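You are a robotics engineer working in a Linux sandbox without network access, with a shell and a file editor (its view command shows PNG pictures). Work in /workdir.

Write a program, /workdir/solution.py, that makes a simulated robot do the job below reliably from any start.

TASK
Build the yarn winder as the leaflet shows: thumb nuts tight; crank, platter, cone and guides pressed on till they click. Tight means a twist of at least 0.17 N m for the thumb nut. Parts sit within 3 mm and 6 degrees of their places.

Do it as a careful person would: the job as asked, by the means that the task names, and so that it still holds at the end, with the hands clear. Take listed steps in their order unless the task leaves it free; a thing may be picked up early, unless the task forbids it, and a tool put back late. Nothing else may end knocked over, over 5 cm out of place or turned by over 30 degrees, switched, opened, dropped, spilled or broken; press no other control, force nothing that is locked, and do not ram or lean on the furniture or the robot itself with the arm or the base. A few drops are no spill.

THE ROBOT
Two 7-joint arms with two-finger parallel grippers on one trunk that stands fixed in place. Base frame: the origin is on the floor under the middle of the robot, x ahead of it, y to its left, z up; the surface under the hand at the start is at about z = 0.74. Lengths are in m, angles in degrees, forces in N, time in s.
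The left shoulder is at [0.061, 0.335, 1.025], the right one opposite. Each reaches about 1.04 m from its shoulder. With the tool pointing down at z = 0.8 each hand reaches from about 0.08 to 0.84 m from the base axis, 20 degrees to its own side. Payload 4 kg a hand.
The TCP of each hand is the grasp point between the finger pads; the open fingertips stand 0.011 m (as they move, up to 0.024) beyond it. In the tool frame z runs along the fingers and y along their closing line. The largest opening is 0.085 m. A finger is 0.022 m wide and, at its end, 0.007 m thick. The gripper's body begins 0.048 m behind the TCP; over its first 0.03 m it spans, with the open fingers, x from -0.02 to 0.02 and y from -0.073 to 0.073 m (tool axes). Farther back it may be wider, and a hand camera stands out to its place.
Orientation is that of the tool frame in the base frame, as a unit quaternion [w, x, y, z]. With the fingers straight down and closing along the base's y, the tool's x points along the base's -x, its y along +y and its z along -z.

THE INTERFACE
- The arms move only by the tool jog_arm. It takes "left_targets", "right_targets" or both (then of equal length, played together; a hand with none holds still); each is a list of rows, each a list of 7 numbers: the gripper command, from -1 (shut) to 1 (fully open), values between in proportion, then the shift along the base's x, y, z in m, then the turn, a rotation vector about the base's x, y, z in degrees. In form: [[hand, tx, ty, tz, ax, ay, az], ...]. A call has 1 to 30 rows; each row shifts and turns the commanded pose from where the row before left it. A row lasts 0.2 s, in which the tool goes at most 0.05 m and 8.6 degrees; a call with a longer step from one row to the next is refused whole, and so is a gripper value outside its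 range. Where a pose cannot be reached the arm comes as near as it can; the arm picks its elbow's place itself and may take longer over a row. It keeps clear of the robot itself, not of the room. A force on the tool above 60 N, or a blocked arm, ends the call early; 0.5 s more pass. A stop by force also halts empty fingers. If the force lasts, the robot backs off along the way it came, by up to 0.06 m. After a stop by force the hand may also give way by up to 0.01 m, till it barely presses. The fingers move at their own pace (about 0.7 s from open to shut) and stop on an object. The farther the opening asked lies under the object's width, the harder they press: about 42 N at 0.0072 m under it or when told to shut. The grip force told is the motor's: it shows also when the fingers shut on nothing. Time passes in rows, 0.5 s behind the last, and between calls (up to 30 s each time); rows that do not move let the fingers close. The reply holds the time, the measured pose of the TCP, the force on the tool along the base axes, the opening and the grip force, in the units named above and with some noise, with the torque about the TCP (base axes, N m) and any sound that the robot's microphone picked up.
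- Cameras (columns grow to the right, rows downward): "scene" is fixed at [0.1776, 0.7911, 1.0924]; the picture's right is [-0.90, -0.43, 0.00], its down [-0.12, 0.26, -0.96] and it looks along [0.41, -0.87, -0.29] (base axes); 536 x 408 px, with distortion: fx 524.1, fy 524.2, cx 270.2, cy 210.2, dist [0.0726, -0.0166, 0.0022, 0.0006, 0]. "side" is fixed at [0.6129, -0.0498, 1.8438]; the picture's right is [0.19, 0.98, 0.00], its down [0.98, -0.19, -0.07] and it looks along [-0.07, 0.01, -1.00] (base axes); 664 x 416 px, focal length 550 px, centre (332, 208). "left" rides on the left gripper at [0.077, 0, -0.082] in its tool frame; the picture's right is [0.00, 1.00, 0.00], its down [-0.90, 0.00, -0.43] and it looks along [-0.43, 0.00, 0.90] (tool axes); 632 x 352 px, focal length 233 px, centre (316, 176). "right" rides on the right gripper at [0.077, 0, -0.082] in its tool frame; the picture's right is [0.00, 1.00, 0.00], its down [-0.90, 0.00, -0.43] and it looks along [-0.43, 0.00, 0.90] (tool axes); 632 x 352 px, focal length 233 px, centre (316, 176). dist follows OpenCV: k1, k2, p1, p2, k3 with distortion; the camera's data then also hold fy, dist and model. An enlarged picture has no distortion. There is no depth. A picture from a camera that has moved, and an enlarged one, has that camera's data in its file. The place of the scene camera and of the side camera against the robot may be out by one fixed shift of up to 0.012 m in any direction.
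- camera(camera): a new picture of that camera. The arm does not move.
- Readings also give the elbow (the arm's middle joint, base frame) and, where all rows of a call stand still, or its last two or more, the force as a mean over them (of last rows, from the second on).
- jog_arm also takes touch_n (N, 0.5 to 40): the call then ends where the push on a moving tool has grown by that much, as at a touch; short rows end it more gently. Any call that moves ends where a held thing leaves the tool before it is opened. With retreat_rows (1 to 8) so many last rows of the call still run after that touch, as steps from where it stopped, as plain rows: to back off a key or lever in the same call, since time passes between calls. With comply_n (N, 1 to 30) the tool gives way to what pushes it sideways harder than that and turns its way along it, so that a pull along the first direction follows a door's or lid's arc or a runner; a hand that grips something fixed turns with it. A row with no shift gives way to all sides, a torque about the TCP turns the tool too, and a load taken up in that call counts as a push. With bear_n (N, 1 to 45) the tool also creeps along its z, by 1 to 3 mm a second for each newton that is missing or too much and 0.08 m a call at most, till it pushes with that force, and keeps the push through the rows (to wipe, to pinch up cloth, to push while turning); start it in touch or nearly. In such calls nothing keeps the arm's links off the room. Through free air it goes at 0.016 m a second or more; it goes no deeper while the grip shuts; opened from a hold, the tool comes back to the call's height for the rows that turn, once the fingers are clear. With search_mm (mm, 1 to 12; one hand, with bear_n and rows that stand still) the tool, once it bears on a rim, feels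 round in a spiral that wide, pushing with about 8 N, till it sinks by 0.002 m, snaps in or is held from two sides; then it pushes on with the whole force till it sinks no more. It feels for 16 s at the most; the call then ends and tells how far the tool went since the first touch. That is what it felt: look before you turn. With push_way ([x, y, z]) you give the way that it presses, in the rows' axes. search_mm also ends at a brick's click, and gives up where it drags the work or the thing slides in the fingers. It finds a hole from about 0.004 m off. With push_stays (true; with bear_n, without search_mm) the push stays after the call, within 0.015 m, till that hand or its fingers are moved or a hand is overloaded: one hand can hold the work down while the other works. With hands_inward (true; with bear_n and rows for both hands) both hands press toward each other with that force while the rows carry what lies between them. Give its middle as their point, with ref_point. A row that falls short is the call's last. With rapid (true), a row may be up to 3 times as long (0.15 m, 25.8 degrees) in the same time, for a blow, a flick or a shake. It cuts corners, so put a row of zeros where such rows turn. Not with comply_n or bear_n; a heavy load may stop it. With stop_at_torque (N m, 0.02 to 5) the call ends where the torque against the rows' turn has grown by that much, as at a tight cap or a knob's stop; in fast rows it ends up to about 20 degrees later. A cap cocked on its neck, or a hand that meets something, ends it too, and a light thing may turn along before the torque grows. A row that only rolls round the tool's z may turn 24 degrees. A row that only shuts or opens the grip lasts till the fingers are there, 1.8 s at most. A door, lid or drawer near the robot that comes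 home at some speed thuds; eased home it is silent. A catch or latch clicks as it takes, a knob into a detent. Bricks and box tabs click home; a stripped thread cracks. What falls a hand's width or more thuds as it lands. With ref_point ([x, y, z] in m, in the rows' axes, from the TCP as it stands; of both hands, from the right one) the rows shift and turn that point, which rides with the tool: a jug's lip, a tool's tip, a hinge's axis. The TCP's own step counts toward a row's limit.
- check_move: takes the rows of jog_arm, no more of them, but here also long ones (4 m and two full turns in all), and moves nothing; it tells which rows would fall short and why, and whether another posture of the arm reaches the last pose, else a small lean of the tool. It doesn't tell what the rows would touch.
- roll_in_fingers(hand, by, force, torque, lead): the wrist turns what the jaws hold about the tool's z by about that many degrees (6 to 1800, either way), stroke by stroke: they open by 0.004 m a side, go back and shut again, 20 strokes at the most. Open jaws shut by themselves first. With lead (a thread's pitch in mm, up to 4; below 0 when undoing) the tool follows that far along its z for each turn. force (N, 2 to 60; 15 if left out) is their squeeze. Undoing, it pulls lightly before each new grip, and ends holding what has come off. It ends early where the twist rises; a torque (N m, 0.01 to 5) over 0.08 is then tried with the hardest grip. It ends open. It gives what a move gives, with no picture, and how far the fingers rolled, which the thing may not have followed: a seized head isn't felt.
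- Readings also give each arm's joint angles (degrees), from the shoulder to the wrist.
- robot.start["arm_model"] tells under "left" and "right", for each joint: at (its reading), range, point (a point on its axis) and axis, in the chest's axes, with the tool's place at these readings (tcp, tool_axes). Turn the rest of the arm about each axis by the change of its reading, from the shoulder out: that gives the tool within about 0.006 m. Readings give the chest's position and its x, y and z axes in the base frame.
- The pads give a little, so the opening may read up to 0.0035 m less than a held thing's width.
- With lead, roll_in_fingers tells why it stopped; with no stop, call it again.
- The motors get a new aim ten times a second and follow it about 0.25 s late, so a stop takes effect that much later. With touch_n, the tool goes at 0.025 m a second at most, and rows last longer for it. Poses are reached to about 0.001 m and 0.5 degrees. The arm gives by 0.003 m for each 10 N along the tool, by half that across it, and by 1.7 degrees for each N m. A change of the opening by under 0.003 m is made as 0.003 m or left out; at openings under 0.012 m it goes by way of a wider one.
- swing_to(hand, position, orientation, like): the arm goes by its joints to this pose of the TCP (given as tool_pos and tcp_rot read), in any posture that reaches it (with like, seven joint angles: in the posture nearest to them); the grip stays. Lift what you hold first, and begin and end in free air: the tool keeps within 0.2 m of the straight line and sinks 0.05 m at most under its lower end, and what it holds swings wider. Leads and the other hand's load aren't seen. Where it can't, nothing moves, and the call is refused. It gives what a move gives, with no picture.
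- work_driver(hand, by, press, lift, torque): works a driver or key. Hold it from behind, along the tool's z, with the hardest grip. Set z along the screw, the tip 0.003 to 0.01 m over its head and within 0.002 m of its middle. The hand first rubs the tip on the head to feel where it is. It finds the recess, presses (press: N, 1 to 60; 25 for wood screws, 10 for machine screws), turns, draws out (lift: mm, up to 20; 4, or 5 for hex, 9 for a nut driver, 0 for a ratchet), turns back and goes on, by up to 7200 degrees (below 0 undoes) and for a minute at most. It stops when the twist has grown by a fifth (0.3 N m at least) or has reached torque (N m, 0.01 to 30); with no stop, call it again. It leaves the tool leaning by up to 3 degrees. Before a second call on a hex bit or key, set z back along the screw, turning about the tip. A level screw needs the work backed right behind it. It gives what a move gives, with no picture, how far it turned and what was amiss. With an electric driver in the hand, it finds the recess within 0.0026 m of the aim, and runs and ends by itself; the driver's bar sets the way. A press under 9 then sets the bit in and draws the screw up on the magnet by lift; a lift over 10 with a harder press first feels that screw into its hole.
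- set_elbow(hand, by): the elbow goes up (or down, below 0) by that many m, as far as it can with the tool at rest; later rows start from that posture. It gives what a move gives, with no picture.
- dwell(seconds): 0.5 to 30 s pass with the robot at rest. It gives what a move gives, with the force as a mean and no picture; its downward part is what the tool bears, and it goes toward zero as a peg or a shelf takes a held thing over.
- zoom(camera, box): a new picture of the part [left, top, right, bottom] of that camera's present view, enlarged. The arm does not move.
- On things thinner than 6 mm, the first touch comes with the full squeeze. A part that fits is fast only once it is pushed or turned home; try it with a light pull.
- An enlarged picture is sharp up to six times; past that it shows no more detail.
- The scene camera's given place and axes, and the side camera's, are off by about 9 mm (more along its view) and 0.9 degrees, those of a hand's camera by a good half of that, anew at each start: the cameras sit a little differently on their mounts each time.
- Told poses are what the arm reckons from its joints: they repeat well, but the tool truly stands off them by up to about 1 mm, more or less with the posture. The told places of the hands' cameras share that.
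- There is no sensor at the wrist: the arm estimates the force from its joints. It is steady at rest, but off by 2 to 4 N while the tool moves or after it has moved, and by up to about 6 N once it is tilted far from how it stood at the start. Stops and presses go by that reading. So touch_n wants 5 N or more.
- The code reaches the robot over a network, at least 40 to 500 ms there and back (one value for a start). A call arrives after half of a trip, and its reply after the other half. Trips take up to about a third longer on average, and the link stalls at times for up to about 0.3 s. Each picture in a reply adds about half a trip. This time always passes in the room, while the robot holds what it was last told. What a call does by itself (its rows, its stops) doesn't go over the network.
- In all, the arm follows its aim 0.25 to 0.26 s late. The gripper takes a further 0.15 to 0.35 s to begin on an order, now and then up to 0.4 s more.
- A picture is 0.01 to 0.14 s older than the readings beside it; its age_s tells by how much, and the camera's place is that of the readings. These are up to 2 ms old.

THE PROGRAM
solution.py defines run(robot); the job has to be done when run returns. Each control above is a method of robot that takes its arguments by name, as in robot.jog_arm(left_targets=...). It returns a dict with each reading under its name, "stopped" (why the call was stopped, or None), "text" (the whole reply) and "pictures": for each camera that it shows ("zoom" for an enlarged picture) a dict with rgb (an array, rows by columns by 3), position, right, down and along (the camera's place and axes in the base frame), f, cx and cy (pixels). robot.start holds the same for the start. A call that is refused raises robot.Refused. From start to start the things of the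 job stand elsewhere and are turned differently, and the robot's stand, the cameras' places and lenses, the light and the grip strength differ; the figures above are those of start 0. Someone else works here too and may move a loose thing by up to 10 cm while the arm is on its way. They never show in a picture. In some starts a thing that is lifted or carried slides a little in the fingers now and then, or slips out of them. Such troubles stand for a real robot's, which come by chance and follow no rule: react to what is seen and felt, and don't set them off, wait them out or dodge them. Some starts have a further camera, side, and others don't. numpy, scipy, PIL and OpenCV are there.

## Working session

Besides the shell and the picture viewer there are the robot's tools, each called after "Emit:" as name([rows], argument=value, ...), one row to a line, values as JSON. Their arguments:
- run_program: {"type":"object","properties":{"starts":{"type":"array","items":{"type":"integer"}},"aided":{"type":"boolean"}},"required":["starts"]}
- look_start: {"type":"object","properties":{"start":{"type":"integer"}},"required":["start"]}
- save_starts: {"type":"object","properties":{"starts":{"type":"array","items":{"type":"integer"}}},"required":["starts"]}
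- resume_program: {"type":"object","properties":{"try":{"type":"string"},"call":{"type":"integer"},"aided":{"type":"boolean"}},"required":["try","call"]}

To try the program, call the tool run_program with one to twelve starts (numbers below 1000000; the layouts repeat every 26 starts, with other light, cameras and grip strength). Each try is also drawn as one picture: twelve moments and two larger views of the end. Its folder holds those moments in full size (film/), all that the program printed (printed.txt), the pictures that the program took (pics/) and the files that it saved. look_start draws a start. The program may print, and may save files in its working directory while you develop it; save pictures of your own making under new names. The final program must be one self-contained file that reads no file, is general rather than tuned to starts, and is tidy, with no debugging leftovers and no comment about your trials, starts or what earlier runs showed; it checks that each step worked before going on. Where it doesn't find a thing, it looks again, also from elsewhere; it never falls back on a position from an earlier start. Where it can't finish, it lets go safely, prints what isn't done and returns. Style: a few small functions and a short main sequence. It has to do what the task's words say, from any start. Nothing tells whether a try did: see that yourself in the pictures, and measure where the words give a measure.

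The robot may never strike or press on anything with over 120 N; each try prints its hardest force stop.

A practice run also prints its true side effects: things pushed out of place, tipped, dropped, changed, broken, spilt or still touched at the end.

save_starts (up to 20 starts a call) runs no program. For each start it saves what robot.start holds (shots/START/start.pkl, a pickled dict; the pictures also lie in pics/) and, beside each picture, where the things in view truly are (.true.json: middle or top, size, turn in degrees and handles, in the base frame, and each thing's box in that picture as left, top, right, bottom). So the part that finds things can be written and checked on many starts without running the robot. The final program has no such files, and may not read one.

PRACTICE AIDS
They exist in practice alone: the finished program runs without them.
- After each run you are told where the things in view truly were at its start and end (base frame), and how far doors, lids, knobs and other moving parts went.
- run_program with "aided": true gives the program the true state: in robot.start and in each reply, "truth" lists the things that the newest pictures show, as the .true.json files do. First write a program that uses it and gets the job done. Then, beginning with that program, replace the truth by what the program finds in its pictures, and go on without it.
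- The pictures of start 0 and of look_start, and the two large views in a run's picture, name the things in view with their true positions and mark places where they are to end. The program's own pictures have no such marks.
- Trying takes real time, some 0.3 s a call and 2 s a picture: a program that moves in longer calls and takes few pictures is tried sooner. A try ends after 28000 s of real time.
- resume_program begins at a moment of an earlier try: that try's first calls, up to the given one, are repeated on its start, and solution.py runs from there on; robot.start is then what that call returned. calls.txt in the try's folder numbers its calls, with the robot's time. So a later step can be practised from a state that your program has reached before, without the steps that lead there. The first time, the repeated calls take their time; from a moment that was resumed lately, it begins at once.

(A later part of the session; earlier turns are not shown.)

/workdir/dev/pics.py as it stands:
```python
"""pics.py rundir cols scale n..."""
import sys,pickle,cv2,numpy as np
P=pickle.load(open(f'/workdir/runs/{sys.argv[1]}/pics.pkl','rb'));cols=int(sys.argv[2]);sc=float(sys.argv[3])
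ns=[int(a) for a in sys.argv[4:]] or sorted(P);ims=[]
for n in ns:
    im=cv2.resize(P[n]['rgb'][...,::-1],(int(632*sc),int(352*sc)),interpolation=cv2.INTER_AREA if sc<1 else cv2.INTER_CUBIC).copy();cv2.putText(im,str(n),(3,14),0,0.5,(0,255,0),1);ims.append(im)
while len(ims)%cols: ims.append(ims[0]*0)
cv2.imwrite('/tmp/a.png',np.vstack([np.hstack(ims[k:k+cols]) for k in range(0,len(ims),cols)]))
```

View /workdir/start0/pics/000_scene.png

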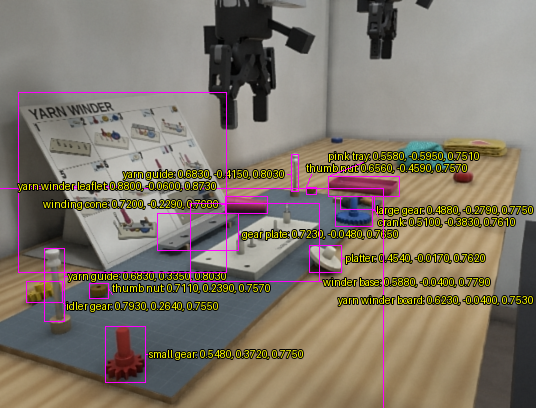

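Emit:
run_program(starts=[0,1,2,4,5,10])

```text
start 0: the program ran to its end; ended at 471 s after 163 calls; force stops 0; side effects: none; picture: runs/015_start0/film.png
truly, at the start (base frame, m): large gear middle [0.488, -0.279, 0.775], turned 167.0 degrees; idler gear middle [0.793, 0.264, 0.755], turned 179.0 degrees; small gear middle [0.548, 0.372, 0.775], turned 164.0 degrees; gear plate middle [0.723, -0.048, 0.765], turned -90.0 degrees; thumb nut middle [0.711, 0.239, 0.757], turned -179.0 degrees; yarn guide middle [0.683, 0.335, 0.803], turned -90.0 degrees; thumb nut middle [0.656, -0.459, 0.757], turned 46.0 degrees; yarn guide middle [0.683, -0.415, 0.803], turned -90.0 degrees; crank middle [0.51, -0.383, 0.761], turned -105.0 degrees; platter middle [0.454, -0.017, 0.762], turned 41.0 degrees; winding cone middle [0.72, -0.229, 0.768], turned -159.0 degrees; winder base middle [0.588, -0.04, 0.779], turned -90.0 degrees; yarn winder board middle [0.623, -0.04, 0.753], turned -90.0 degrees; pink tray middle [0.558, -0.595, 0.751], turned 0.0 degrees; yarn winder leaflet middle [0.88, -0.06, 0.873], turned -89.0 degrees
truly, at the end (base frame, m): large gear middle [0.488, -0.279, 0.775], turned 167.0 degrees; idler gear middle [0.793, 0.264, 0.755], turned 179.0 degrees; small gear middle [0.548, 0.372, 0.775], turned 164.0 degrees; gear plate middle [0.723, -0.048, 0.765], turned -90.0 degrees; thumb nut middle [0.711, 0.239, 0.757], turned -179.0 degrees; yarn guide middle [0.683, 0.335, 0.803], turned -90.0 degrees; thumb nut middle [0.656, -0.459, 0.757], turned 46.0 degrees; yarn guide middle [0.683, -0.415, 0.803], turned -90.0 degrees; crank middle [0.51, -0.383, 0.761], turned -105.0 degrees; platter middle [0.454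, -0.017, 0.762], turned 41.0 degrees; winding cone middle [0.72, -0.229, 0.768], turned -159.0 degrees; winder base middle [0.588, -0.04, 0.779], turned -90.0 degrees; yarn winder board middle [0.623, -0.04, 0.753], turned -90.0 degrees; pink tray middle [0.558, -0.595, 0.751], turned 0.0 degrees; yarn winder leaflet middle [0.88, -0.06, 0.873], turned -89.0 degrees; pincushion middle [0.328, -0.8, 0.757], turned -90.0 degrees
no hold was found for the idler gear
no hold was found for the idler gear
no hold was found for the idler gear
no hold was found for the idler gear
no hold was found for the idler gear
NOT DONE idler gear

start 1: the program ran to its end; ended at 1005 s after 318 calls; force stops 0; side effects: yw cone is still touched; picture: runs/015_start1/film.png
truly, at the start (base frame, m): large gear middle [0.498, -0.298, 0.775], turned 48.0 degrees; idler gear middle [0.725, 0.109, 0.76], turned 112.0 degrees; small gear middle [0.507, 0.109, 0.775], turned -102.0 degrees; gear plate middle [0.723, -0.098, 0.765], turned -90.0 degrees; thumb nut middle [0.603, 0.174, 0.757], turned 166.0 degrees; yarn guide middle [0.683, 0.285, 0.803], turned -90.0 degrees; thumb nut middle [0.644, -0.42, 0.757], turned -155.0 degrees; yarn guide middle [0.683, -0.465, 0.803], turned -90.0 degrees; crank middle [0.562, -0.389, 0.761], turned -174.0 degrees; platter middle [0.458, 0.008, 0.759], turned 156.0 degrees; winding cone middle [0.715, -0.27, 0.768], turned 67.0 degrees; winder base middle [0.588, -0.09, 0.779], turned -90.0 degrees; yarn winder board middle [0.623, -0.09, 0.753], turned -90.0 degrees
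truly, at the end (base frame, m): large gear middle [0.588, -0.15, 0.793], turned 60.0 degrees; idler gear middle [0.588, -0.093, 0.778], turned 90.0 degrees; small gear middle [0.588, -0.053, 0.793], turned -121.0 degrees; gear plate middle [0.587, -0.109, 0.792], turned -90.0 degrees; thumb nut middle [0.588, -0.012, 0.802], turned 109.0 degrees; yarn guide middle [0.683, 0.285, 0.803], turned -90.0 degrees; thumb nut middle [0.588, -0.204, 0.802], turned -123.0 degrees; yarn guide middle [0.683, -0.465, 0.803], turned -90.0 degrees; crank middle [0.567, -0.156, 0.831], turned -166.0 degrees; platter middle [0.588, -0.053, 0.825], turned 134.0 degrees; winding cone middle [0.702, -0.272, 0.977], turned 153.0 degrees; yarn winder leaflet middle [0.87, -0.09, 0.873], turned -90.0 degrees; yarn winder board middle [0.623, -0.09, 0.753], turned -90.0 degrees; winder base middle [0.588, -0.09, 0.779], turned -90.0 degrees
the right thumb nut is not where it was
swing_to was refused: it found no way there; nothing moved
swing_to was refused: it found no way there; nothing moved
swing_to was refused: it found no way there; nothing moved
swing_to was refused: it found no way there; nothing moved
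swing_to was refused: it found no way there; nothing moved
NOT DONE winding cone

start 2: the program ran to its end; ended at 399 s after 178 calls; force stops 0; side effects: yw pinion is still touched; picture: runs/015_start2/film.png
truly, at the start (base frame, m): large gear middle [0.573, -0.094, 0.775], turned 19.0 degrees; idler gear middle [0.597, 0.405, 0.76], turned 17.0 degrees; small gear middle [0.486, 0.358, 0.775], turned 179.0 degrees; gear plate middle [0.723, 0.102, 0.765], turned -90.0 degrees; thumb nut middle [0.767, 0.399, 0.757], turned 165.0 degrees; yarn guide middle [0.683, 0.485, 0.803], turned -90.0 degrees; thumb nut middle [0.653, -0.159, 0.757], turned 6.0 degrees; yarn guide middle [0.683, -0.265, 0.803], turned -90.0 degrees; crank middle [0.46, -0.163, 0.757], turned 100.0 degrees; platter middle [0.508, 0.443, 0.769], turned -115.0 degrees; winding cone middle [0.738, -0.099, 0.768], turned 66.0 degrees; winder base middle [0.588, 0.11, 0.779], turned -90.0 degrees; pink tray middle [0.558, -0.445, 0.751], turned 0.0 degrees; yarn winder board middle [0.623, 0.11, 0.753], turned -90.0 degrees
truly, at the end (base frame, m): large gear middle [0.573, -0.094, 0.775], turned 19.0 degrees; idler gear middle [0.588, 0.107, 0.778], turned -38.0 degrees; small gear middle [0.474, 0.256, 0.925], turned -65.0 degrees; gear plate middle [0.723, 0.102, 0.765], turned -90.0 degrees; thumb nut middle [0.767, 0.399, 0.757], turned 165.0 degrees; yarn guide middle [0.683, 0.485, 0.803], turned -90.0 degrees; thumb nut middle [0.653, -0.159, 0.757], turned 6.0 degrees; yarn guide middle [0.683, -0.265, 0.803], turned -90.0 degrees; crank middle [0.46, -0.163, 0.757], turned 101.0 degrees; platter middle [0.508, 0.443, 0.769], turned -115.0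 degrees; winding cone middle [0.732, -0.097, 0.767], turned 149.0 degrees; winder base middle [0.588, 0.11, 0.779], turned -90.0 degrees; yarn winder board middle [0.623, 0.11, 0.753], turned -90.0 degrees; yarn winder leaflet middle [0.87, 0.11, 0.873], turned -90.0 degrees
the left arm was stopped: stopped (left hand): the held thing left the tool; the commanded pose is now the measured one
the left arm was stopped: stopped in row 7 (left hand): the held thing left the tool; the commanded pose is now the measured one
swing_to was refused: it found no way there; nothing moved
the small gear cannot be put down as it is held
the small gear cannot be put down as it is held
NOT DONE small gear

start 4: the program ran to its end; ended at 622 s after 243 calls; force stops 0; side effects: none; picture: runs/015_start4/film.png
truly, at the start (base frame, m): large gear middle [0.516, -0.305, 0.774], turned 123.0 degrees; idler gear middle [0.644, 0.385, 0.76], turned -87.0 degrees; small gear middle [0.599, 0.202, 0.775], turned 31.0 degrees; gear plate middle [0.773, -0.048, 0.765], turned -90.0 degrees; thumb nut middle [0.672, 0.246, 0.757], turned -164.0 degrees; yarn guide middle [0.733, 0.335, 0.803], turned -90.0 degrees; thumb nut middle [0.658, -0.356, 0.757], turned 77.0 degrees; yarn guide middle [0.733, -0.415, 0.803], turned -90.0 degrees; crank middle [0.641, -0.407, 0.761], turned -108.0 degrees; platter middle [0.564, 0.29, 0.769], turned 42.0 degrees; winding cone middle [0.781, -0.227, 0.768], turned 98.0 degrees; winder base middle [0.638, -0.04, 0.779], turned -90.0 degrees; yarn winder board middle [0.673, -0.04, 0.753], turned -90.0 degrees; pink tray middle [0.608, -0.595, 0.751], turned 0.0 degrees
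truly, at the end (base frame, m): large gear middle [0.516, -0.305, 0.774], turned 123.0 degrees; idler gear middle [0.721, 0.197, 0.76], turned -120.0 degrees; small gear middle [0.599, 0.202, 0.775], turned 31.0 degrees; gear plate middle [0.773, -0.048, 0.765], turned -90.0 degrees; thumb nut middle [0.672, 0.246, 0.757], turned -163.0 degrees; yarn guide middle [0.733, 0.335, 0.803], turned -90.0 degrees; thumb nut middle [0.658, -0.356, 0.757], turned 77.0 degrees; yarn guide middle [0.733, -0.415, 0.803], turned -90.0 degrees; crank middle [0.641, -0.407, 0.761], turned -108.0 degrees; platter middle [0.564, 0.29, 0.769], turned 42.0 degrees; winding cone middle [0.775, -0.228, 0.767], turned -179.0 degrees; yarn winder board middle [0.673, -0.04, 0.753], turned -90.0 degrees; winder base middle [0.638, -0.04, 0.779], turned -90.0 degrees; yarn winder leaflet middle [0.932, -0.02, 0.873], turned -91.0 degrees; pink tray middle [0.608, -0.595, 0.751], turned 0.0 degrees; pincushion middle [0.378, -0.8, 0.757], turned -90.0 degrees
the left arm was stopped: stopped (left hand): the held thing left the tool; the commanded pose is now the measured one
the idler gear is not in the fingers
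the idler gear is not in the fingers
the idler gear is not in the fingers
the idler gear is not in the fingers
NOT DONE idler gear

start 5: the program ran to its end; ended at 1397 s after 490 calls; force stops 0; side effects: none; picture: runs/015_start5/film.png
truly, at the start (base frame, m): large gear middle [0.494, -0.214, 0.775], turned -28.0 degrees; idler gear middle [0.627, 0.462, 0.755], turned 5.0 degrees; small gear middle [0.551, 0.278, 0.775], turned 9.0 degrees; gear plate middle [0.723, 0.002, 0.765], turned -90.0 degrees; thumb nut middle [0.713, 0.272, 0.757], turned -141.0 degrees; yarn guide middle [0.683, 0.385, 0.803], turned -90.0 degrees; thumb nut middle [0.722, -0.239, 0.757], turned 43.0 degrees; yarn guide middle [0.683, -0.365, 0.803], turned -90.0 degrees; crank middle [0.548, -0.302, 0.761], turned -11.0 degrees; platter middle [0.476, 0.271, 0.769], turned -76.0 degrees; winding cone middle [0.7, -0.156, 0.768], turned 126.0 degrees; winder base middle [0.588, 0.01, 0.779], turned -90.0 degrees; yarn winder board middle [0.623, 0.01, 0.753], turned -90.0 degrees; yarn winder leaflet middle [0.87, 0.01, 0.873], turned -90.0 degrees; pink tray middle [0.558, -0.545, 0.751], turned 0.0 degrees
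truly, at the end (base frame, m): large gear middle [0.588, -0.05, 0.793], turned -15.0 degrees; idler gear middle [0.588, 0.008, 0.778], turned -65.0 degrees; small gear middle [0.588, 0.048, 0.793], turned 1.0 degrees; gear plate middle [0.588, -0.007, 0.792], turned -90.0 degrees; thumb nut middle [0.588, 0.088, 0.802], turned 158.0 degrees; yarn guide middle [0.624, 0.132, 0.807], turned -102.0 degrees; thumb nut middle [0.588, -0.104, 0.802], turned 80.0 degrees; yarn guide middle [0.552, 0.132, 0.807], turned -48.0 degrees; crank middle [0.567, -0.056, 0.831], turned -164.0 degrees; platter middle [0.588, 0.048, 0.825], turned -106.0 degrees; winding cone middle [0.588, 0.048, 0.871], turned -92.0 degrees; pink tray middle [0.558, -0.545, 0.751], turned 0.0 degrees; pincushion middle [0.328, -0.75, 0.757], turned -90.0 degrees
the left arm was stopped: stopped (left hand): the held thing left the tool; the commanded pose is now the measured one
the idler gear is not where it was
the left arm was stopped: stopped (left hand): the held thing left the tool; the commanded pose is now the measured one
the crank needs another hold
ALL DONE

start 10: the program ran to its end; ended at 1196 s after 437 calls; force stops 0; side effects: none; picture: runs/015_start10/film.png
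truly, at the start (base frame, m): large gear middle [0.48, -0.208, 0.775], turned -161.0 degrees; idler gear middle [0.582, 0.408, 0.76], turned -48.0 degrees; small gear middle [0.522, 0.24, 0.775], turned 162.0 degrees; gear plate middle [0.723, 0.052, 0.765], turned -90.0 degrees; thumb nut middle [0.649, 0.341, 0.757], turned -63.0 degrees; yarn guide middle [0.683, 0.435, 0.803], turned -90.0 degrees; thumb nut middle [0.734, -0.292, 0.757], turned -122.0 degrees; yarn guide middle [0.683, -0.315, 0.803], turned -90.0 degrees; crank middle [0.525, -0.328, 0.761], turned 43.0 degrees; platter middle [0.488, 0.431, 0.769], turned -63.0 degrees; winding cone middle [0.642, -0.147, 0.768], turned -31.0 degrees; winder base middle [0.588, 0.06, 0.779], turned -90.0 degrees; pink tray middle [0.558, -0.495, 0.751], turned 0.0 degrees; yarn winder board middle [0.623, 0.06, 0.753], turned -90.0 degrees; yarn winder leaflet middle [0.873, 0.09, 0.873], turned -90.0 degrees
truly, at the end (base frame, m): large gear middle [0.589, 0.0, 0.793], turned -150.0 degrees; idler gear middle [0.589, 0.058, 0.778], turned -119.0 degrees; small gear middle [0.589, 0.097, 0.793], turned 158.0 degrees; gear plate middle [0.589, 0.042, 0.792], turned -90.0 degrees; thumb nut middle [0.589, 0.138, 0.802], turned -139.0 degrees; yarn guide middle [0.625, 0.182, 0.807], turned -115.0 degrees; thumb nut middle [0.589, -0.054, 0.802], turned -128.0 degrees; yarn guide middle [0.553, 0.182, 0.807], turned -57.0 degrees; crank middle [0.6, 0.019, 0.831], turned 60.0 degrees; platter middle [0.589, 0.097, 0.825], turned -97.0 degrees; winding cone middle [0.589, 0.097, 0.871], turned 173.0 degrees; pincushion middle [0.328, -0.7, 0.757], turned -90.0 degrees; pink tray middle [0.558, -0.495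, 0.751], turned 0.0 degrees
ALL DONE
```

```bash
cd /workdir; cut -c1-250 runs/015_start4/log.txt | grep -v "^[0-9]* camera" | sed -n 38,135p
```

```text
   # right thumb nut [19.7, -316.0, -15.8] z[-0.0, -0.0] t0.0 h4.4
   # crank [33.1, -353.6, -3.2] z[-73.0, 16.9] t91.5 h-106.8
   # platter [-72.9, 330.0, -15.3] z[-0.0, -0.0] t0.0 h6.8
   # winding cone [149.1, -231.1, 4.0] z[-8.0, 81.6] t92.5 h-83.3
   # far yarn guide [95.8, 375.3, -15.6] z[0.0, -0.0] t0.0 h0.7
   # near yarn guide [94.9, -375.2, -16.6] z[-0.0, -0.0] t0.0 h3.5
== checkpoint surveyed 45
46 127s swing_to l  -> [-100.1, 156.9, 243.7] t12.2 h-152.8 F [1.0, -0.6, 0.7] T [0.04, 0.24, -0.03] o85.2 g0  
47 128s dwell l seconds=0.5 -> [-99.8, 157.2, 243.4] t12.1 h-152.8 F [1.0, -0.6, 0.8] T [0.03, 0.26, -0.03] o85.2 g0  
49 133s swing_to l  -> [-97.1, 341.3, 243.8] t11.8 h-65.3 F [0.0, -0.8, 0.8] T [0.2, 0.02, -0.12] o85.2 g0  
50 134s dwell l seconds=0.5 -> [-97.1, 341.1, 243.6] t11.8 h-65.4 F [0.1, -0.9, 0.8] T [0.2, 0.03, -0.12] o85.2 g0  
52 138s swing_to l  -> [-98.2, 406.5, 243.1] t12.0 h-124.2 F [0.7, -0.4, 0.5] T [0.14, 0.09, -0.01] o85.2 g0  
53 139s dwell l seconds=0.5 -> [-98.0, 407.2, 243.0] t12.0 h-124.2 F [1.3, -0.2, 0.0] T [0.06, 0.11, -0.02] o85.2 g0  
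55 142s swing_to l  -> [-89.5, 21.0, 243.7] t11.8 h-125.5 F [-1.0, -0.3, 0.9] T [0.1, -0.05, 0.02] o85.2 g0  
56 144s dwell l seconds=0.5 -> [-89.4, 21.9, 243.9] t11.9 h-125.5 F [-1.0, -0.1, 1.0] T [0.09, -0.06, 0.01] o85.2 g0  
58 146s swing_to l  -> [-103.9, 340.1, 287.4] t6.1 h-108.0 F [0.3, -1.1, 1.4] T [0.22, 0.08, 0.06] o85.2 g0  
59 149s swing_to l  -> [-276.2, 530.8, 309.6] t0.3 h-90.1 F [0.7, -1.6, 1.2] T [0.4, 0.11, -0.11] o85.2 g0  
60 152s swing_to r  -> [-102.3, -151.1, 242.9] t11.9 h-35.9 F [1.2, 0.4, 0.7] T [-0.4, -0.03, -0.02] o85.2 g0  
61 153s dwell r seconds=0.5 -> [-102.4, -151.5, 243.0] t11.9 h-35.9 F [1.3, 0.2, 1.0] T [-0.37, -0.01, 0.0] o85.2 g0  
63 157s swing_to r  -> [-99.7, -333.4, 242.7] t11.9 h-124.0 F [0.8, 0.6, 1.4] T [-0.22, 0.28, -0.09] o85.2 g0  
64 159s dwell r seconds=0.5 -> [-99.7, -333.4, 243.0] t12.0 h-124.0 F [0.9, 0.7, 1.3] T [-0.23, 0.3, -0.08] o85.2 g0  
66 163s swing_to r  -> [-97.5, -400.8, 242.8] t12.0 h-64.9 F [1.1, 2.9, 0.7] T [-0.48, 0.25, -0.21] o85.2 g0  
67 164s dwell r seconds=0.5 -> [-97.6, -400.8, 242.7] t12.0 h-64.9 F [1.2, 3.2, 0.5] T [-0.52, 0.25, -0.22] o85.2 g0  
69 167s swing_to r  -> [-92.8, -17.3, 243.7] t11.9 h-60.7 F [0.5, 0.4, 0.0] T [-0.18, 0.09, -0.11] o85.2 g0  
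70 168s dwell r seconds=0.5 -> [-92.7, -17.7, 243.7] t11.9 h-60.7 F [0.6, 0.3, -0.1] T [-0.16, 0.13, -0.12] o85.2 g0  
   # idler gear [7.3, 425.3, -15.1] z[-0.0, 0.0] t0.0 h2.9
   # small gear [-38.1, 242.5, -16.0] z[-0.0, 0.0] t0.0 h0.2
   # large gear [-116.1, -265.6, -18.5] z[-0.0, -0.0] t0.0 h5.5
   # gear plate [135.4, -7.4, -3.9] z[0.0, 0.0] t0.0 h-0.1
   # left thumb nut [35.1, 286.4, -15.6] z[0.0, 0.0] t0.0 h4.6
   # right thumb nut [20.0, -316.0, -15.8] z[-0.0, -0.0] t0.0 h-1.2
   # crank [33.0, -354.1, -3.9] z[-73.2, 16.8] t89.9 h-106.8
   # platter [-72.6, 330.3, -15.1] z[0.0, -0.0] t0.0 h4.8
   # winding cone [149.7, -231.2, 3.6] z[-8.4, 81.4] t92.0 h-15.0
   # far yarn guide [104.6, 388.3, -26.2] z[-0.0, -0.0] t0.0 h2.5
   # near yarn guide [103.5, -388.2, -26.3] z[-0.0, 0.0] t0.0 h2.8
   # plan idler gear direct left 21 [-0.0, 0.0, 36.8] z[0.0, 0.0] t180.0 h180.0 0.82
72 202s swing_to r  -> [-127.0, -285.3, 282.3] t5.9 h-75.7 F [0.9, 0.9, 0.2] T [-0.26, 0.15, 0.11] o85.2 g0  
73 204s swing_to r  -> [-278.4, -449.9, 309.2] t0.3 h-90.0 F [2.0, 2.7, 0.1] T [-0.23, 0.26, 0.11] o85.2 g0  
74 207s swing_to l  -> [7.9, 424.8, 71.3] t0.1 h-87.5 F [0.0, -0.2, 1.4] T [0.06, 0.02, -0.02] o85.2 g0  
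75 208s jog_arm l rows=1 g1.00 [0.0, 0.0, 0.0] [0.0, 0.0, 0.0] -> [7.0, 425.1, 71.4] t0.1 h-86.9 F [0.4, 0.0, 2.1] T [0.08, 0.09, -0.08] o85.2 g0  
   # confirm [7.3, 425.3, -15.1] z[-0.0, 0.0] t0.0 h-177.1
76 zoom l
   # follow idler gear [8.2, 424.7, -16.2] z[0.0, 0.0] t0.0 h-176.9 0.95
77 210s jog_arm l rows=2 g-0.20 [0.0, 0.0, 0.0] [0.0, 0.0, 0.0] -> [7.0, 425.1, 71.4] t0.1 h-86.9 F [0.3, 0.1, 2.0] T [0.07, 0.07, -0.07] o34.0 g0  
78 211s jog_arm l rows=2 g-0.20 [0.9, -0.6, -21.1] [0.0, 0.0, 0.2] -> [8.3, 424.9, 50.8] t0.1 h-86.9 F [0.3, -1.0, 0.7] T [0.15, 0.06, -0.06] o34.0 g0  
79 214s jog_arm l touch_n=8 rows=10 g-0.20 [-0.0, -0.0, -30.0] [0.0, 0.0, 0.0] -> [8.2, 425.1, 20.2] t0.1 h-86.9 F [-0.5, -0.3, 0.6] T [0.06, -0.11, 0.05] o34.0 g0  
80 215s jog_arm l rows=2 g-1.00 [0.0, 0.0, 0.0] [0.0, 0.0, 0.0] -> [8.2, 425.1, 20.3] t0.1 h-86.9 F [-0.3, -0.4, 0.7] T [0.06, -0.08, 0.04] o20.8 g46  
81 217s jog_arm l rows=6 g-1.00 [0.0, 0.3, 49.7] [-0.0, 0.1, -0.0] -> [7.5, 424.9, 70.2] t0.1 h-86.9 F [-0.7, -1.0, -0.3] T [0.17, -0.08, -0.09] o20.8 g46  
82 zoom l
   # gauge [0.0, 0.3, 36.5] z[-0.1, -0.0] t179.9 h180.0
   # follow idler gear [-0.2, 0.3, 35.9] z[0.3, -1.5] t178.4 h-179.9 0.9
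83 218s jog_arm l rows=1 g-1.00 [-0.7, -0.2, 29.9] [0.0, 0.0, 0.0] -> [6.6, 425.0, 99.6] t0.2 h-86.9 F [0.5, -0.9, 1.0] T [0.13, 0.05, -0.07] o20.8 g46  
84 221s swing_to l  -> [45.6, 245.9, 101.0] t0.6 h-131.8 F [-0.2, -2.4, 0.0] T [0.25, 0.08, -0.06] o0.0 g36 stopped (left hand): the held thing left the tool; the commanded pose is now the measured one 
   # SETBACK the left arm was stopped: stopped (left hand): the held thing left the tool; the commanded pose is now the measured one
85 222s jog_arm l rows=4 g-1.00 [0.0, 0.0, 50.0] [0.0, 0.0, 0.0] -> [46.3, 252.0, 151.9] t0.6 h-131.2 F [0.9, 0.1, 1.0] T [-0.02, 0.12, -0.07] o0.0 g35  
86 224s jog_arm l rows=2 g1.00 [0.0, 0.0, 0.0] [0.0, 0.0, 0.0] -> [46.3, 252.0, 151.7] t0.6 h-131.2 F [0.9, 0.1, 1.0] T [-0.01, 0.13, -0.07] o85.2 g0  
== checkpoint setback idler gear 0 86
87 228s swing_to l  -> [56.1, 169.5, 244.1] t12.2 h-79.0 F [0.4, -1.3, 0.9] T [0.21, 0.06, 0.0] o85.2 g0  
88 229s dwell l seconds=0.5 -> [56.1, 169.6, 243.5] t12.0 h-79.1 F [0.2, -0.7, 0.9] T [0.13, 0.03, -0.02] o85.2 g0  
90 234s swing_to l  -> [37.2, 348.5, 240.4] t12.2 h6.7 F [-0.1, -1.3, 2.1] T [0.19, -0.03, -0.01] o85.2 g0  
91 235s dwell l seconds=0.5 -> [36.8, 348.7, 240.1] t12.2 h6.5 F [-0.1, -1.1, 1.9] T [0.16, -0.01, -0.01] o85.2 g0  
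93 240s swing_to l  -> [51.4, 425.0, 243.0] t12.3 h-56.3 F [-0.5, -0.9, 2.1] T [0.08, -0.08, 0.02] o85.2 g0  
94 241s dwell l seconds=0.5 -> [51.3, 424.8, 243.1] t12.3 h-56.3 F [-0.4, -0.9, 2.1] T [0.06, -0.08, 0.01] o85.2 g0  
96 244s swing_to l  -> [56.7, 35.5, 241.3] t11.9 h-49.4 F [-0.4, -0.6, 1.6] T [0.08, -0.05, -0.05] o85.2 g0  
97 245s dwell l seconds=0.5 -> [56.5, 35.4, 241.6] t12.0 h-49.5 F [0.4, -0.6, 1.2] T [0.08, 0.08, -0.07] o85.2 g0  
99 249s swing_to l  -> [-25.1, 373.2, 308.6] t6.1 h-69.3 F [1.4, -1.1, 1.1] T [0.18, 0.21, -0.03] o85.2 g0  
100 252s swing_to l  -> [-276.3, 530.9, 309.6] t0.1 h-90.1 F [1.0, -0.1, 0.7] T [0.08, 0.21, -0.05] o85.2 g0  
101 256s swing_to r  -> [52.8, -164.6, 243.2] t12.1 h-107.6 F [-0.2, 1.7, 0.1] T [-0.44, -0.17, -0.11] o85.2 g0  
102 258s dwell r seconds=0.5 -> [52.8, -164.6, 243.1] t12.0 h-107.6 F [-0.2, 1.7, 0.5] T [-0.45, -0.15, -0.13] o85.2 g0  
104 262s swing_to r  -> [36.1, -340.7, 240.4] t12.1 h166.5 F [0.9, 1.6, 1.0] T [-0.33, 0.15, -0.05] o85.2 g0  
105 263s dwell r seconds=0.5 -> [36.4, -340.3, 240.2] t12.1 h166.5 F [1.1, 1.6, 1.0] T [-0.31, 0.14, -0.06] o85.2 g0  
107 268s swing_to r  -> [50.7, -419.0, 243.2] t11.8 h-130.6 F [-0.4, 2.9, 1.8] T [-0.57, 0.23, -0.04] o85.2 g0  
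108 269s dwell r seconds=0.5 -> [50.6, -418.9, 243.4] t11.8 h-130.6 F [-0.3, 2.8, 1.8] T [-0.56, 0.26, -0.04] o85.2 g0  
110 272s swing_to r  -> [53.5, -30.0, 241.2] t12.0 h-136.1 F [0.5, 0.1, 1.6] T [-0.26, -0.04, 0.04] o85.2 g0  
111 273s dwell r seconds=0.5 -> [53.2, -30.1, 242.1] t12.0 h-136.1 F [0.4, 0.2, 0.9] T [-0.22, -0.02, 0.01] o85.2 g0  
   # idler gear [83.6, 236.9, -7.5] z[0.0, -0.0] t0.0 h-4.8
   # small gear [-38.3, 241.7, -15.6] z[0.0, 0.0] t0.0 h0.7
   # large gear [-115.4, -265.3, -15.9] z[-15.8, -0.0] t15.8 h-175.6
   # gear plate [134.9, -8.1, -4.3] z[0.0, -0.0] t0.0 h-0.1
   # left thumb nut [34.6, 285.7, -15.2] z[0.0, 0.0] t0.0 h1.4
   # right thumb nut [19.7, -316.3, -15.5] z[-0.0, -0.0] t0.0 h6.7
   # crank [33.1, -354.4, -3.3] z[-72.5, 17.5] t90.1 h-107.5
   # platter [-72.9, 329.7, -15.2] z[-0.0, -0.0] t0.0 h8.1
   # winding cone [142.6, -232.6, 2.6] z[-6.9, 82.9] t91.8 h-146.9
   # far yarn guide [96.2, 374.6, -16.4] z[0.0, 0.0] t0.0 h7.3
   # near yarn guide [94.6, -375.4, -15.9] z[-0.0, 0.0] t0.0 h2.2
   # plan idler gear direct left 21 [-0.0, 0.0, 36.8] z[0.0, 0.0] t180.0 h180.0 0.82
113 300s swing_to r  -> [-54.7, -316.4, 299.4] t6.3 h-113.3 F [1.5, 2.7, -0.8] T [-0.47, 0.25, 0.11] o85.2 g0  
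114 304s swing_to r  -> [-278.7, -450.1, 308.8] t0.2 h-90.2 F [2.8, 1.1, 0.9] T [-0.3, 0.44, -0.1] o85.2 g0  
115 306s swing_to l  -> [-47.3, 446.8, 237.6] t1.0 h-92.9 F [0.4, 0.3, 0.9] T [-0.07, 0.08, -0.02] o85.2 g0  
116 308s swing_to l  -> [83.7, 236.7, 79.1] t0.2 h-94.9 F [0.7, 0.5, 1.3] T [-0.16, 0.09, -0.08] o85.2 g0  
117 309s jog_arm l rows=1 g1.00 [0.0, 0.0, 0.0] [0.0, 0.0, 0.0] -> [83.7, 236.8, 79.2] t0.0 h-94.9 F [0.8, 0.5, 1.3] T [-0.14, 0.11, -0.08] o85.2 g0  
   # confirm [83.6, 236.9, -7.5] z[0.0, -0.0] t0.0 h175.2
118 zoom l
   # follow idler gear [84.2, 236.5, -6.0] z[0.0, -0.0] t0.0 h175.6 0.94
119 312s jog_arm l rows=2 g-0.20 [0.0, 0.0, 0.0] [0.0, 0.0, 0.0] -> [83.7, 236.9, 79.1] t0.0 h-94.9 F [0.7, 0.4, 1.3] T [-0.14, 0.09, -0.08] o33.6 g0  
120 313s jog_arm l rows=2 g-0.20 [0.6, -0.4, -18.5] [0.0, 0.0, 0.4] -> [84.6, 236.7, 61.4] t0.0 h-94.3 F [-0.6, -0.2, -0.1] T [0.06, -0.1, -0.01] o33.6 g0  
```

```bash
cd /workdir; cut -c1-250 runs/015_start4/log.txt | grep -v "^[0-9]* camera" | sed -n 136,146p; python3 dev/pics.py 015_start4 2 1 76 82 118 $(grep zoom runs/015_start4/log.txt | sed -n 4p | cut -d' ' -f1)
```

```text
121 315s jog_arm l touch_n=8 rows=11 g-0.20 [-0.0, 0.0, -30.0] [0.0, 0.0, 0.0] -> [84.6, 236.6, 31.4] t0.0 h-94.3 F [-0.1, -0.1, 2.4] T [-0.04, 0.13, 0.02] o33.6 g0  
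122 317s jog_arm l rows=2 g-1.00 [0.0, 0.0, 0.0] [0.0, 0.0, 0.0] -> [84.5, 236.6, 31.3] t0.0 h-94.3 F [-0.1, 0.0, 2.4] T [-0.05, 0.13, 0.02] o0.0 g37  
123 319s jog_arm l rows=7 g-1.00 [0.3, 0.1, 50.5] [-0.0, -0.0, 0.1] -> [84.9, 236.6, 81.5] t0.0 h-94.3 F [0.0, 0.0, 0.0] T [-0.05, 0.04, -0.05] o0.0 g37  
   # SETBACK the idler gear is not in the fingers
124 321s jog_arm l rows=4 g-1.00 [0.4, 0.0, 50.2] [0.0, 0.0, 0.0] -> [85.2, 236.4, 132.5] t0.0 h-94.3 F [-0.3, 0.4, 0.9] T [0.02, -0.05, -0.05] o0.0 g36  
125 322s jog_arm l rows=2 g1.00 [0.0, 0.0, 0.0] [0.0, 0.0, 0.0] -> [85.1, 236.4, 132.0] t0.0 h-94.3 F [-0.3, 0.4, 0.9] T [0.04, -0.05, -0.06] o84.8 g0  
== checkpoint setback idler gear 1 125
126 325s swing_to l  -> [-4.1, 163.3, 244.6] t12.1 h-110.1 F [0.7, 0.2, 0.8] T [0.03, 0.2, -0.16] o84.8 g0  
127 326s dwell l seconds=0.5 -> [-3.8, 163.6, 244.1] t12.0 h-110.1 F [0.5, 0.0, 1.6] T [0.05, 0.18, -0.15] o84.8 g0  
129 330s swing_to l  -> [-16.1, 348.3, 241.7] t12.1 h-24.3 F [0.8, -0.7, 2.1] T [0.17, 0.2, -0.05] o84.8 g0  
130 332s dwell l seconds=0.5 -> [-16.0, 348.0, 241.9] t12.1 h-24.3 F [0.8, -0.7, 2.0] T [0.16, 0.2, -0.05] o84.8 g0  
```

View /tmp/a.png

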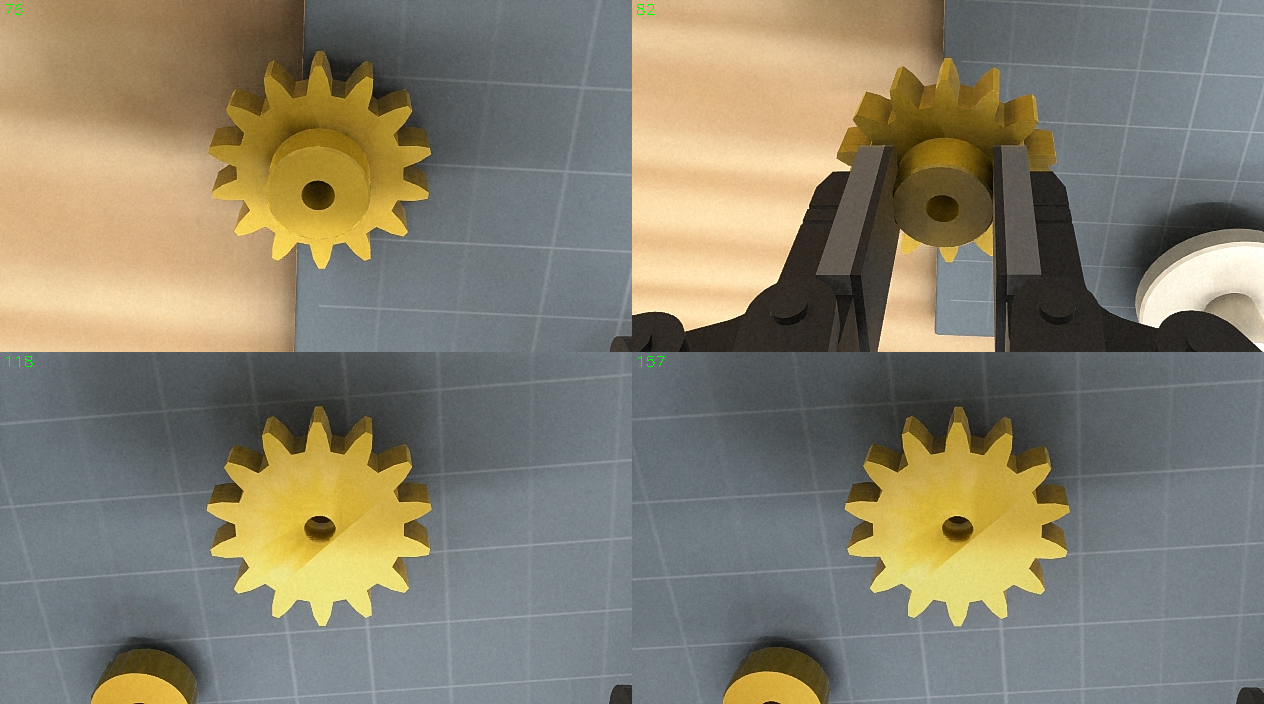

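```bash
cd /workdir; cut -c1-250 runs/015_start1/log.txt | grep -v "^[0-9]* camera" | tail -42
```

```text
296 968s jog_arm r rows=4 g-0.27 [-1.9, -1.4, 50.0] [-0.6, 0.3, -0.0] -> [-0.3, 36.4, 138.1] t0.3 h-61.7 F [-1.1, 0.3, -0.5] T [0.03, -0.32, -0.1] o31.3 g0  
297 969s jog_arm r rows=2 g1.00 [0.0, 0.0, 0.0] [0.0, 0.0, 0.0] -> [-0.4, 36.5, 137.9] t0.3 h-61.7 F [-1.1, 0.2, -0.2] T [0.02, -0.33, -0.09] o85.2 g0  
   # confirm [4.7, 39.5, 38.2] z[-0.8, -0.7] t1.0 h-149.9
298 zoom r
   # follow platter [-0.1, 37.4, 41.8] z[1.0, -0.4] t1.1 h-148.2 0.78
== checkpoint placed platter 298
   # plan winding cone direct right 32 [-18.7, 0.0, 72.6] z[80.0, 0.0] t100.0 h180.0 1.78
299 981s swing_to r  -> [134.9, -139.5, 67.5] t13.5 h155.5 F [0.3, 0.3, 0.7] T [-0.02, 0.08, 0.13] o85.2 g0  
300 982s jog_arm r rows=1 g1.00 [0.0, 0.0, 0.0] [0.0, 0.0, 0.0] -> [134.9, -139.5, 67.7] t13.4 h155.5 F [0.3, 0.3, 0.7] T [-0.03, 0.08, 0.14] o85.2 g0  
   # confirm [102.8, -218.2, 4.0] z[24.9, 64.9] t93.0 h-68.7
301 zoom r
   # follow winding cone [103.2, -218.3, 1.7] z[24.2, 65.8] t91.5 h-106.8 0.99
302 984s jog_arm r rows=2 g0.06 [0.0, 0.0, 0.0] [0.0, 0.0, 0.0] -> [134.9, -139.5, 67.6] t13.5 h155.5 F [0.3, 0.3, 0.7] T [-0.04, 0.09, 0.14] o45.2 g0  
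303 985s jog_arm r rows=2 g0.06 [0.3, -6.3, -19.5] [2.6, 2.1, 0.6] -> [135.5, -147.0, 47.9] t11.4 h155.9 F [-1.1, 1.9, 1.5] T [-0.12, -0.13, 0.03] o45.2 g0  
304 988s jog_arm r touch_n=8 rows=11 g0.06 [-2.4, -5.5, -29.4] [0.0, 0.0, 0.0] -> [133.0, -151.5, 18.1] t11.4 h155.9 F [-0.8, 0.7, 1.8] T [0.06, -0.14, 0.1] o45.2 g0  
305 990s jog_arm r rows=2 g-1.00 [0.0, 0.0, 0.0] [0.0, 0.0, 0.0] -> [133.0, -151.1, 18.4] t11.5 h155.9 F [-0.6, 0.8, 1.7] T [0.01, -0.18, 0.1] o32.8 g38  
306 992s jog_arm r rows=6 g-1.00 [-0.1, 0.6, 49.8] [-0.0, -0.2, 0.1] -> [133.7, -151.6, 68.6] t11.5 h155.9 F [1.1, 0.3, 0.7] T [0.13, 0.15, -0.04] o32.8 g38  
307 zoom r
   # gauge [68.8, -0.2, 30.9] z[-80.1, -0.1] t99.9 h178.9
   # follow winding cone [69.3, 0.6, 31.8] z[-79.6, -0.5] t100.4 h-176.6 0.93
308 994s jog_arm r rows=4 g-1.00 [0.7, -0.5, 90.2] [0.0, 0.0, 0.0] -> [133.2, -151.4, 157.4] t11.4 h155.9 F [0.8, 0.8, -1.0] T [-0.14, 0.17, 0.01] o32.8 g38  
309 swing_to right {} REFUSED it found no way there; nothing moved
   # SETBACK swing_to was refused: it found no way there; nothing moved
310 996s jog_arm r rows=4 g-1.00 [-0.5, 0.2, 48.8] [0.1, 0.1, -0.0] -> [133.1, -151.4, 182.4] t11.5 h155.9 F [-1.6, 0.0, 0.5] T [0.02, -0.55, -0.13] o32.8 g38 right hand out of reach, approached as far as the arm can: row 3 (row 3: joint 4 at its end
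== checkpoint setback winding cone 0 310
311 swing_to right {} REFUSED it found no way there; nothing moved
   # SETBACK swing_to was refused: it found no way there; nothing moved
312 1000s jog_arm r rows=2 g-1.00 [-0.1, 0.0, 25.0] [-0.1, -0.1, 0.0] -> [131.5, -153.0, 194.2] t11.1 h155.9 F [0.0, 1.1, -0.8] T [-0.21, 0.02, -0.1] o32.8 g38 right hand out of reach, approached as far as the arm can: row 2 (row 2: joint 4 at its en
== checkpoint setback winding cone 1 312
313 swing_to right {} REFUSED it found no way there; nothing moved
   # SETBACK swing_to was refused: it found no way there; nothing moved
314 1002s jog_arm r rows=1 g-1.00 [-1.6, -1.6, 11.8] [0.2, -0.4, 0.0] -> [130.0, -153.7, 205.0] t10.7 h156.0 F [-1.0, 1.3, -1.1] T [0.04, -0.25, -0.01] o32.8 g38  
== checkpoint setback winding cone 2 314
315 swing_to right {} REFUSED it found no way there; nothing moved
   # SETBACK swing_to was refused: it found no way there; nothing moved
316 1003s jog_arm r rows=1 g-1.00 [-1.5, -0.7, 10.8] [0.3, -0.4, 0.1] -> [128.2, -154.8, 216.8] t10.5 h156.1 F [0.2, 0.4, -1.2] T [-0.06, 0.2, -0.15] o32.8 g37  
== checkpoint setback winding cone 3 316
317 swing_to right {} REFUSED it found no way there; nothing moved
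   # SETBACK swing_to was refused: it found no way there; nothing moved
318 1005s jog_arm r rows=1 g-1.00 [-1.8, -1.1, 11.8] [0.1, -0.5, 0.0] -> [126.2, -155.6, 229.3] t10.3 h155.9 F [-0.3, 0.7, 0.5] T [-0.03, 0.13, -0.01] o32.8 g37  
== checkpoint setback winding cone 4 318
== checkpoint end 318
```

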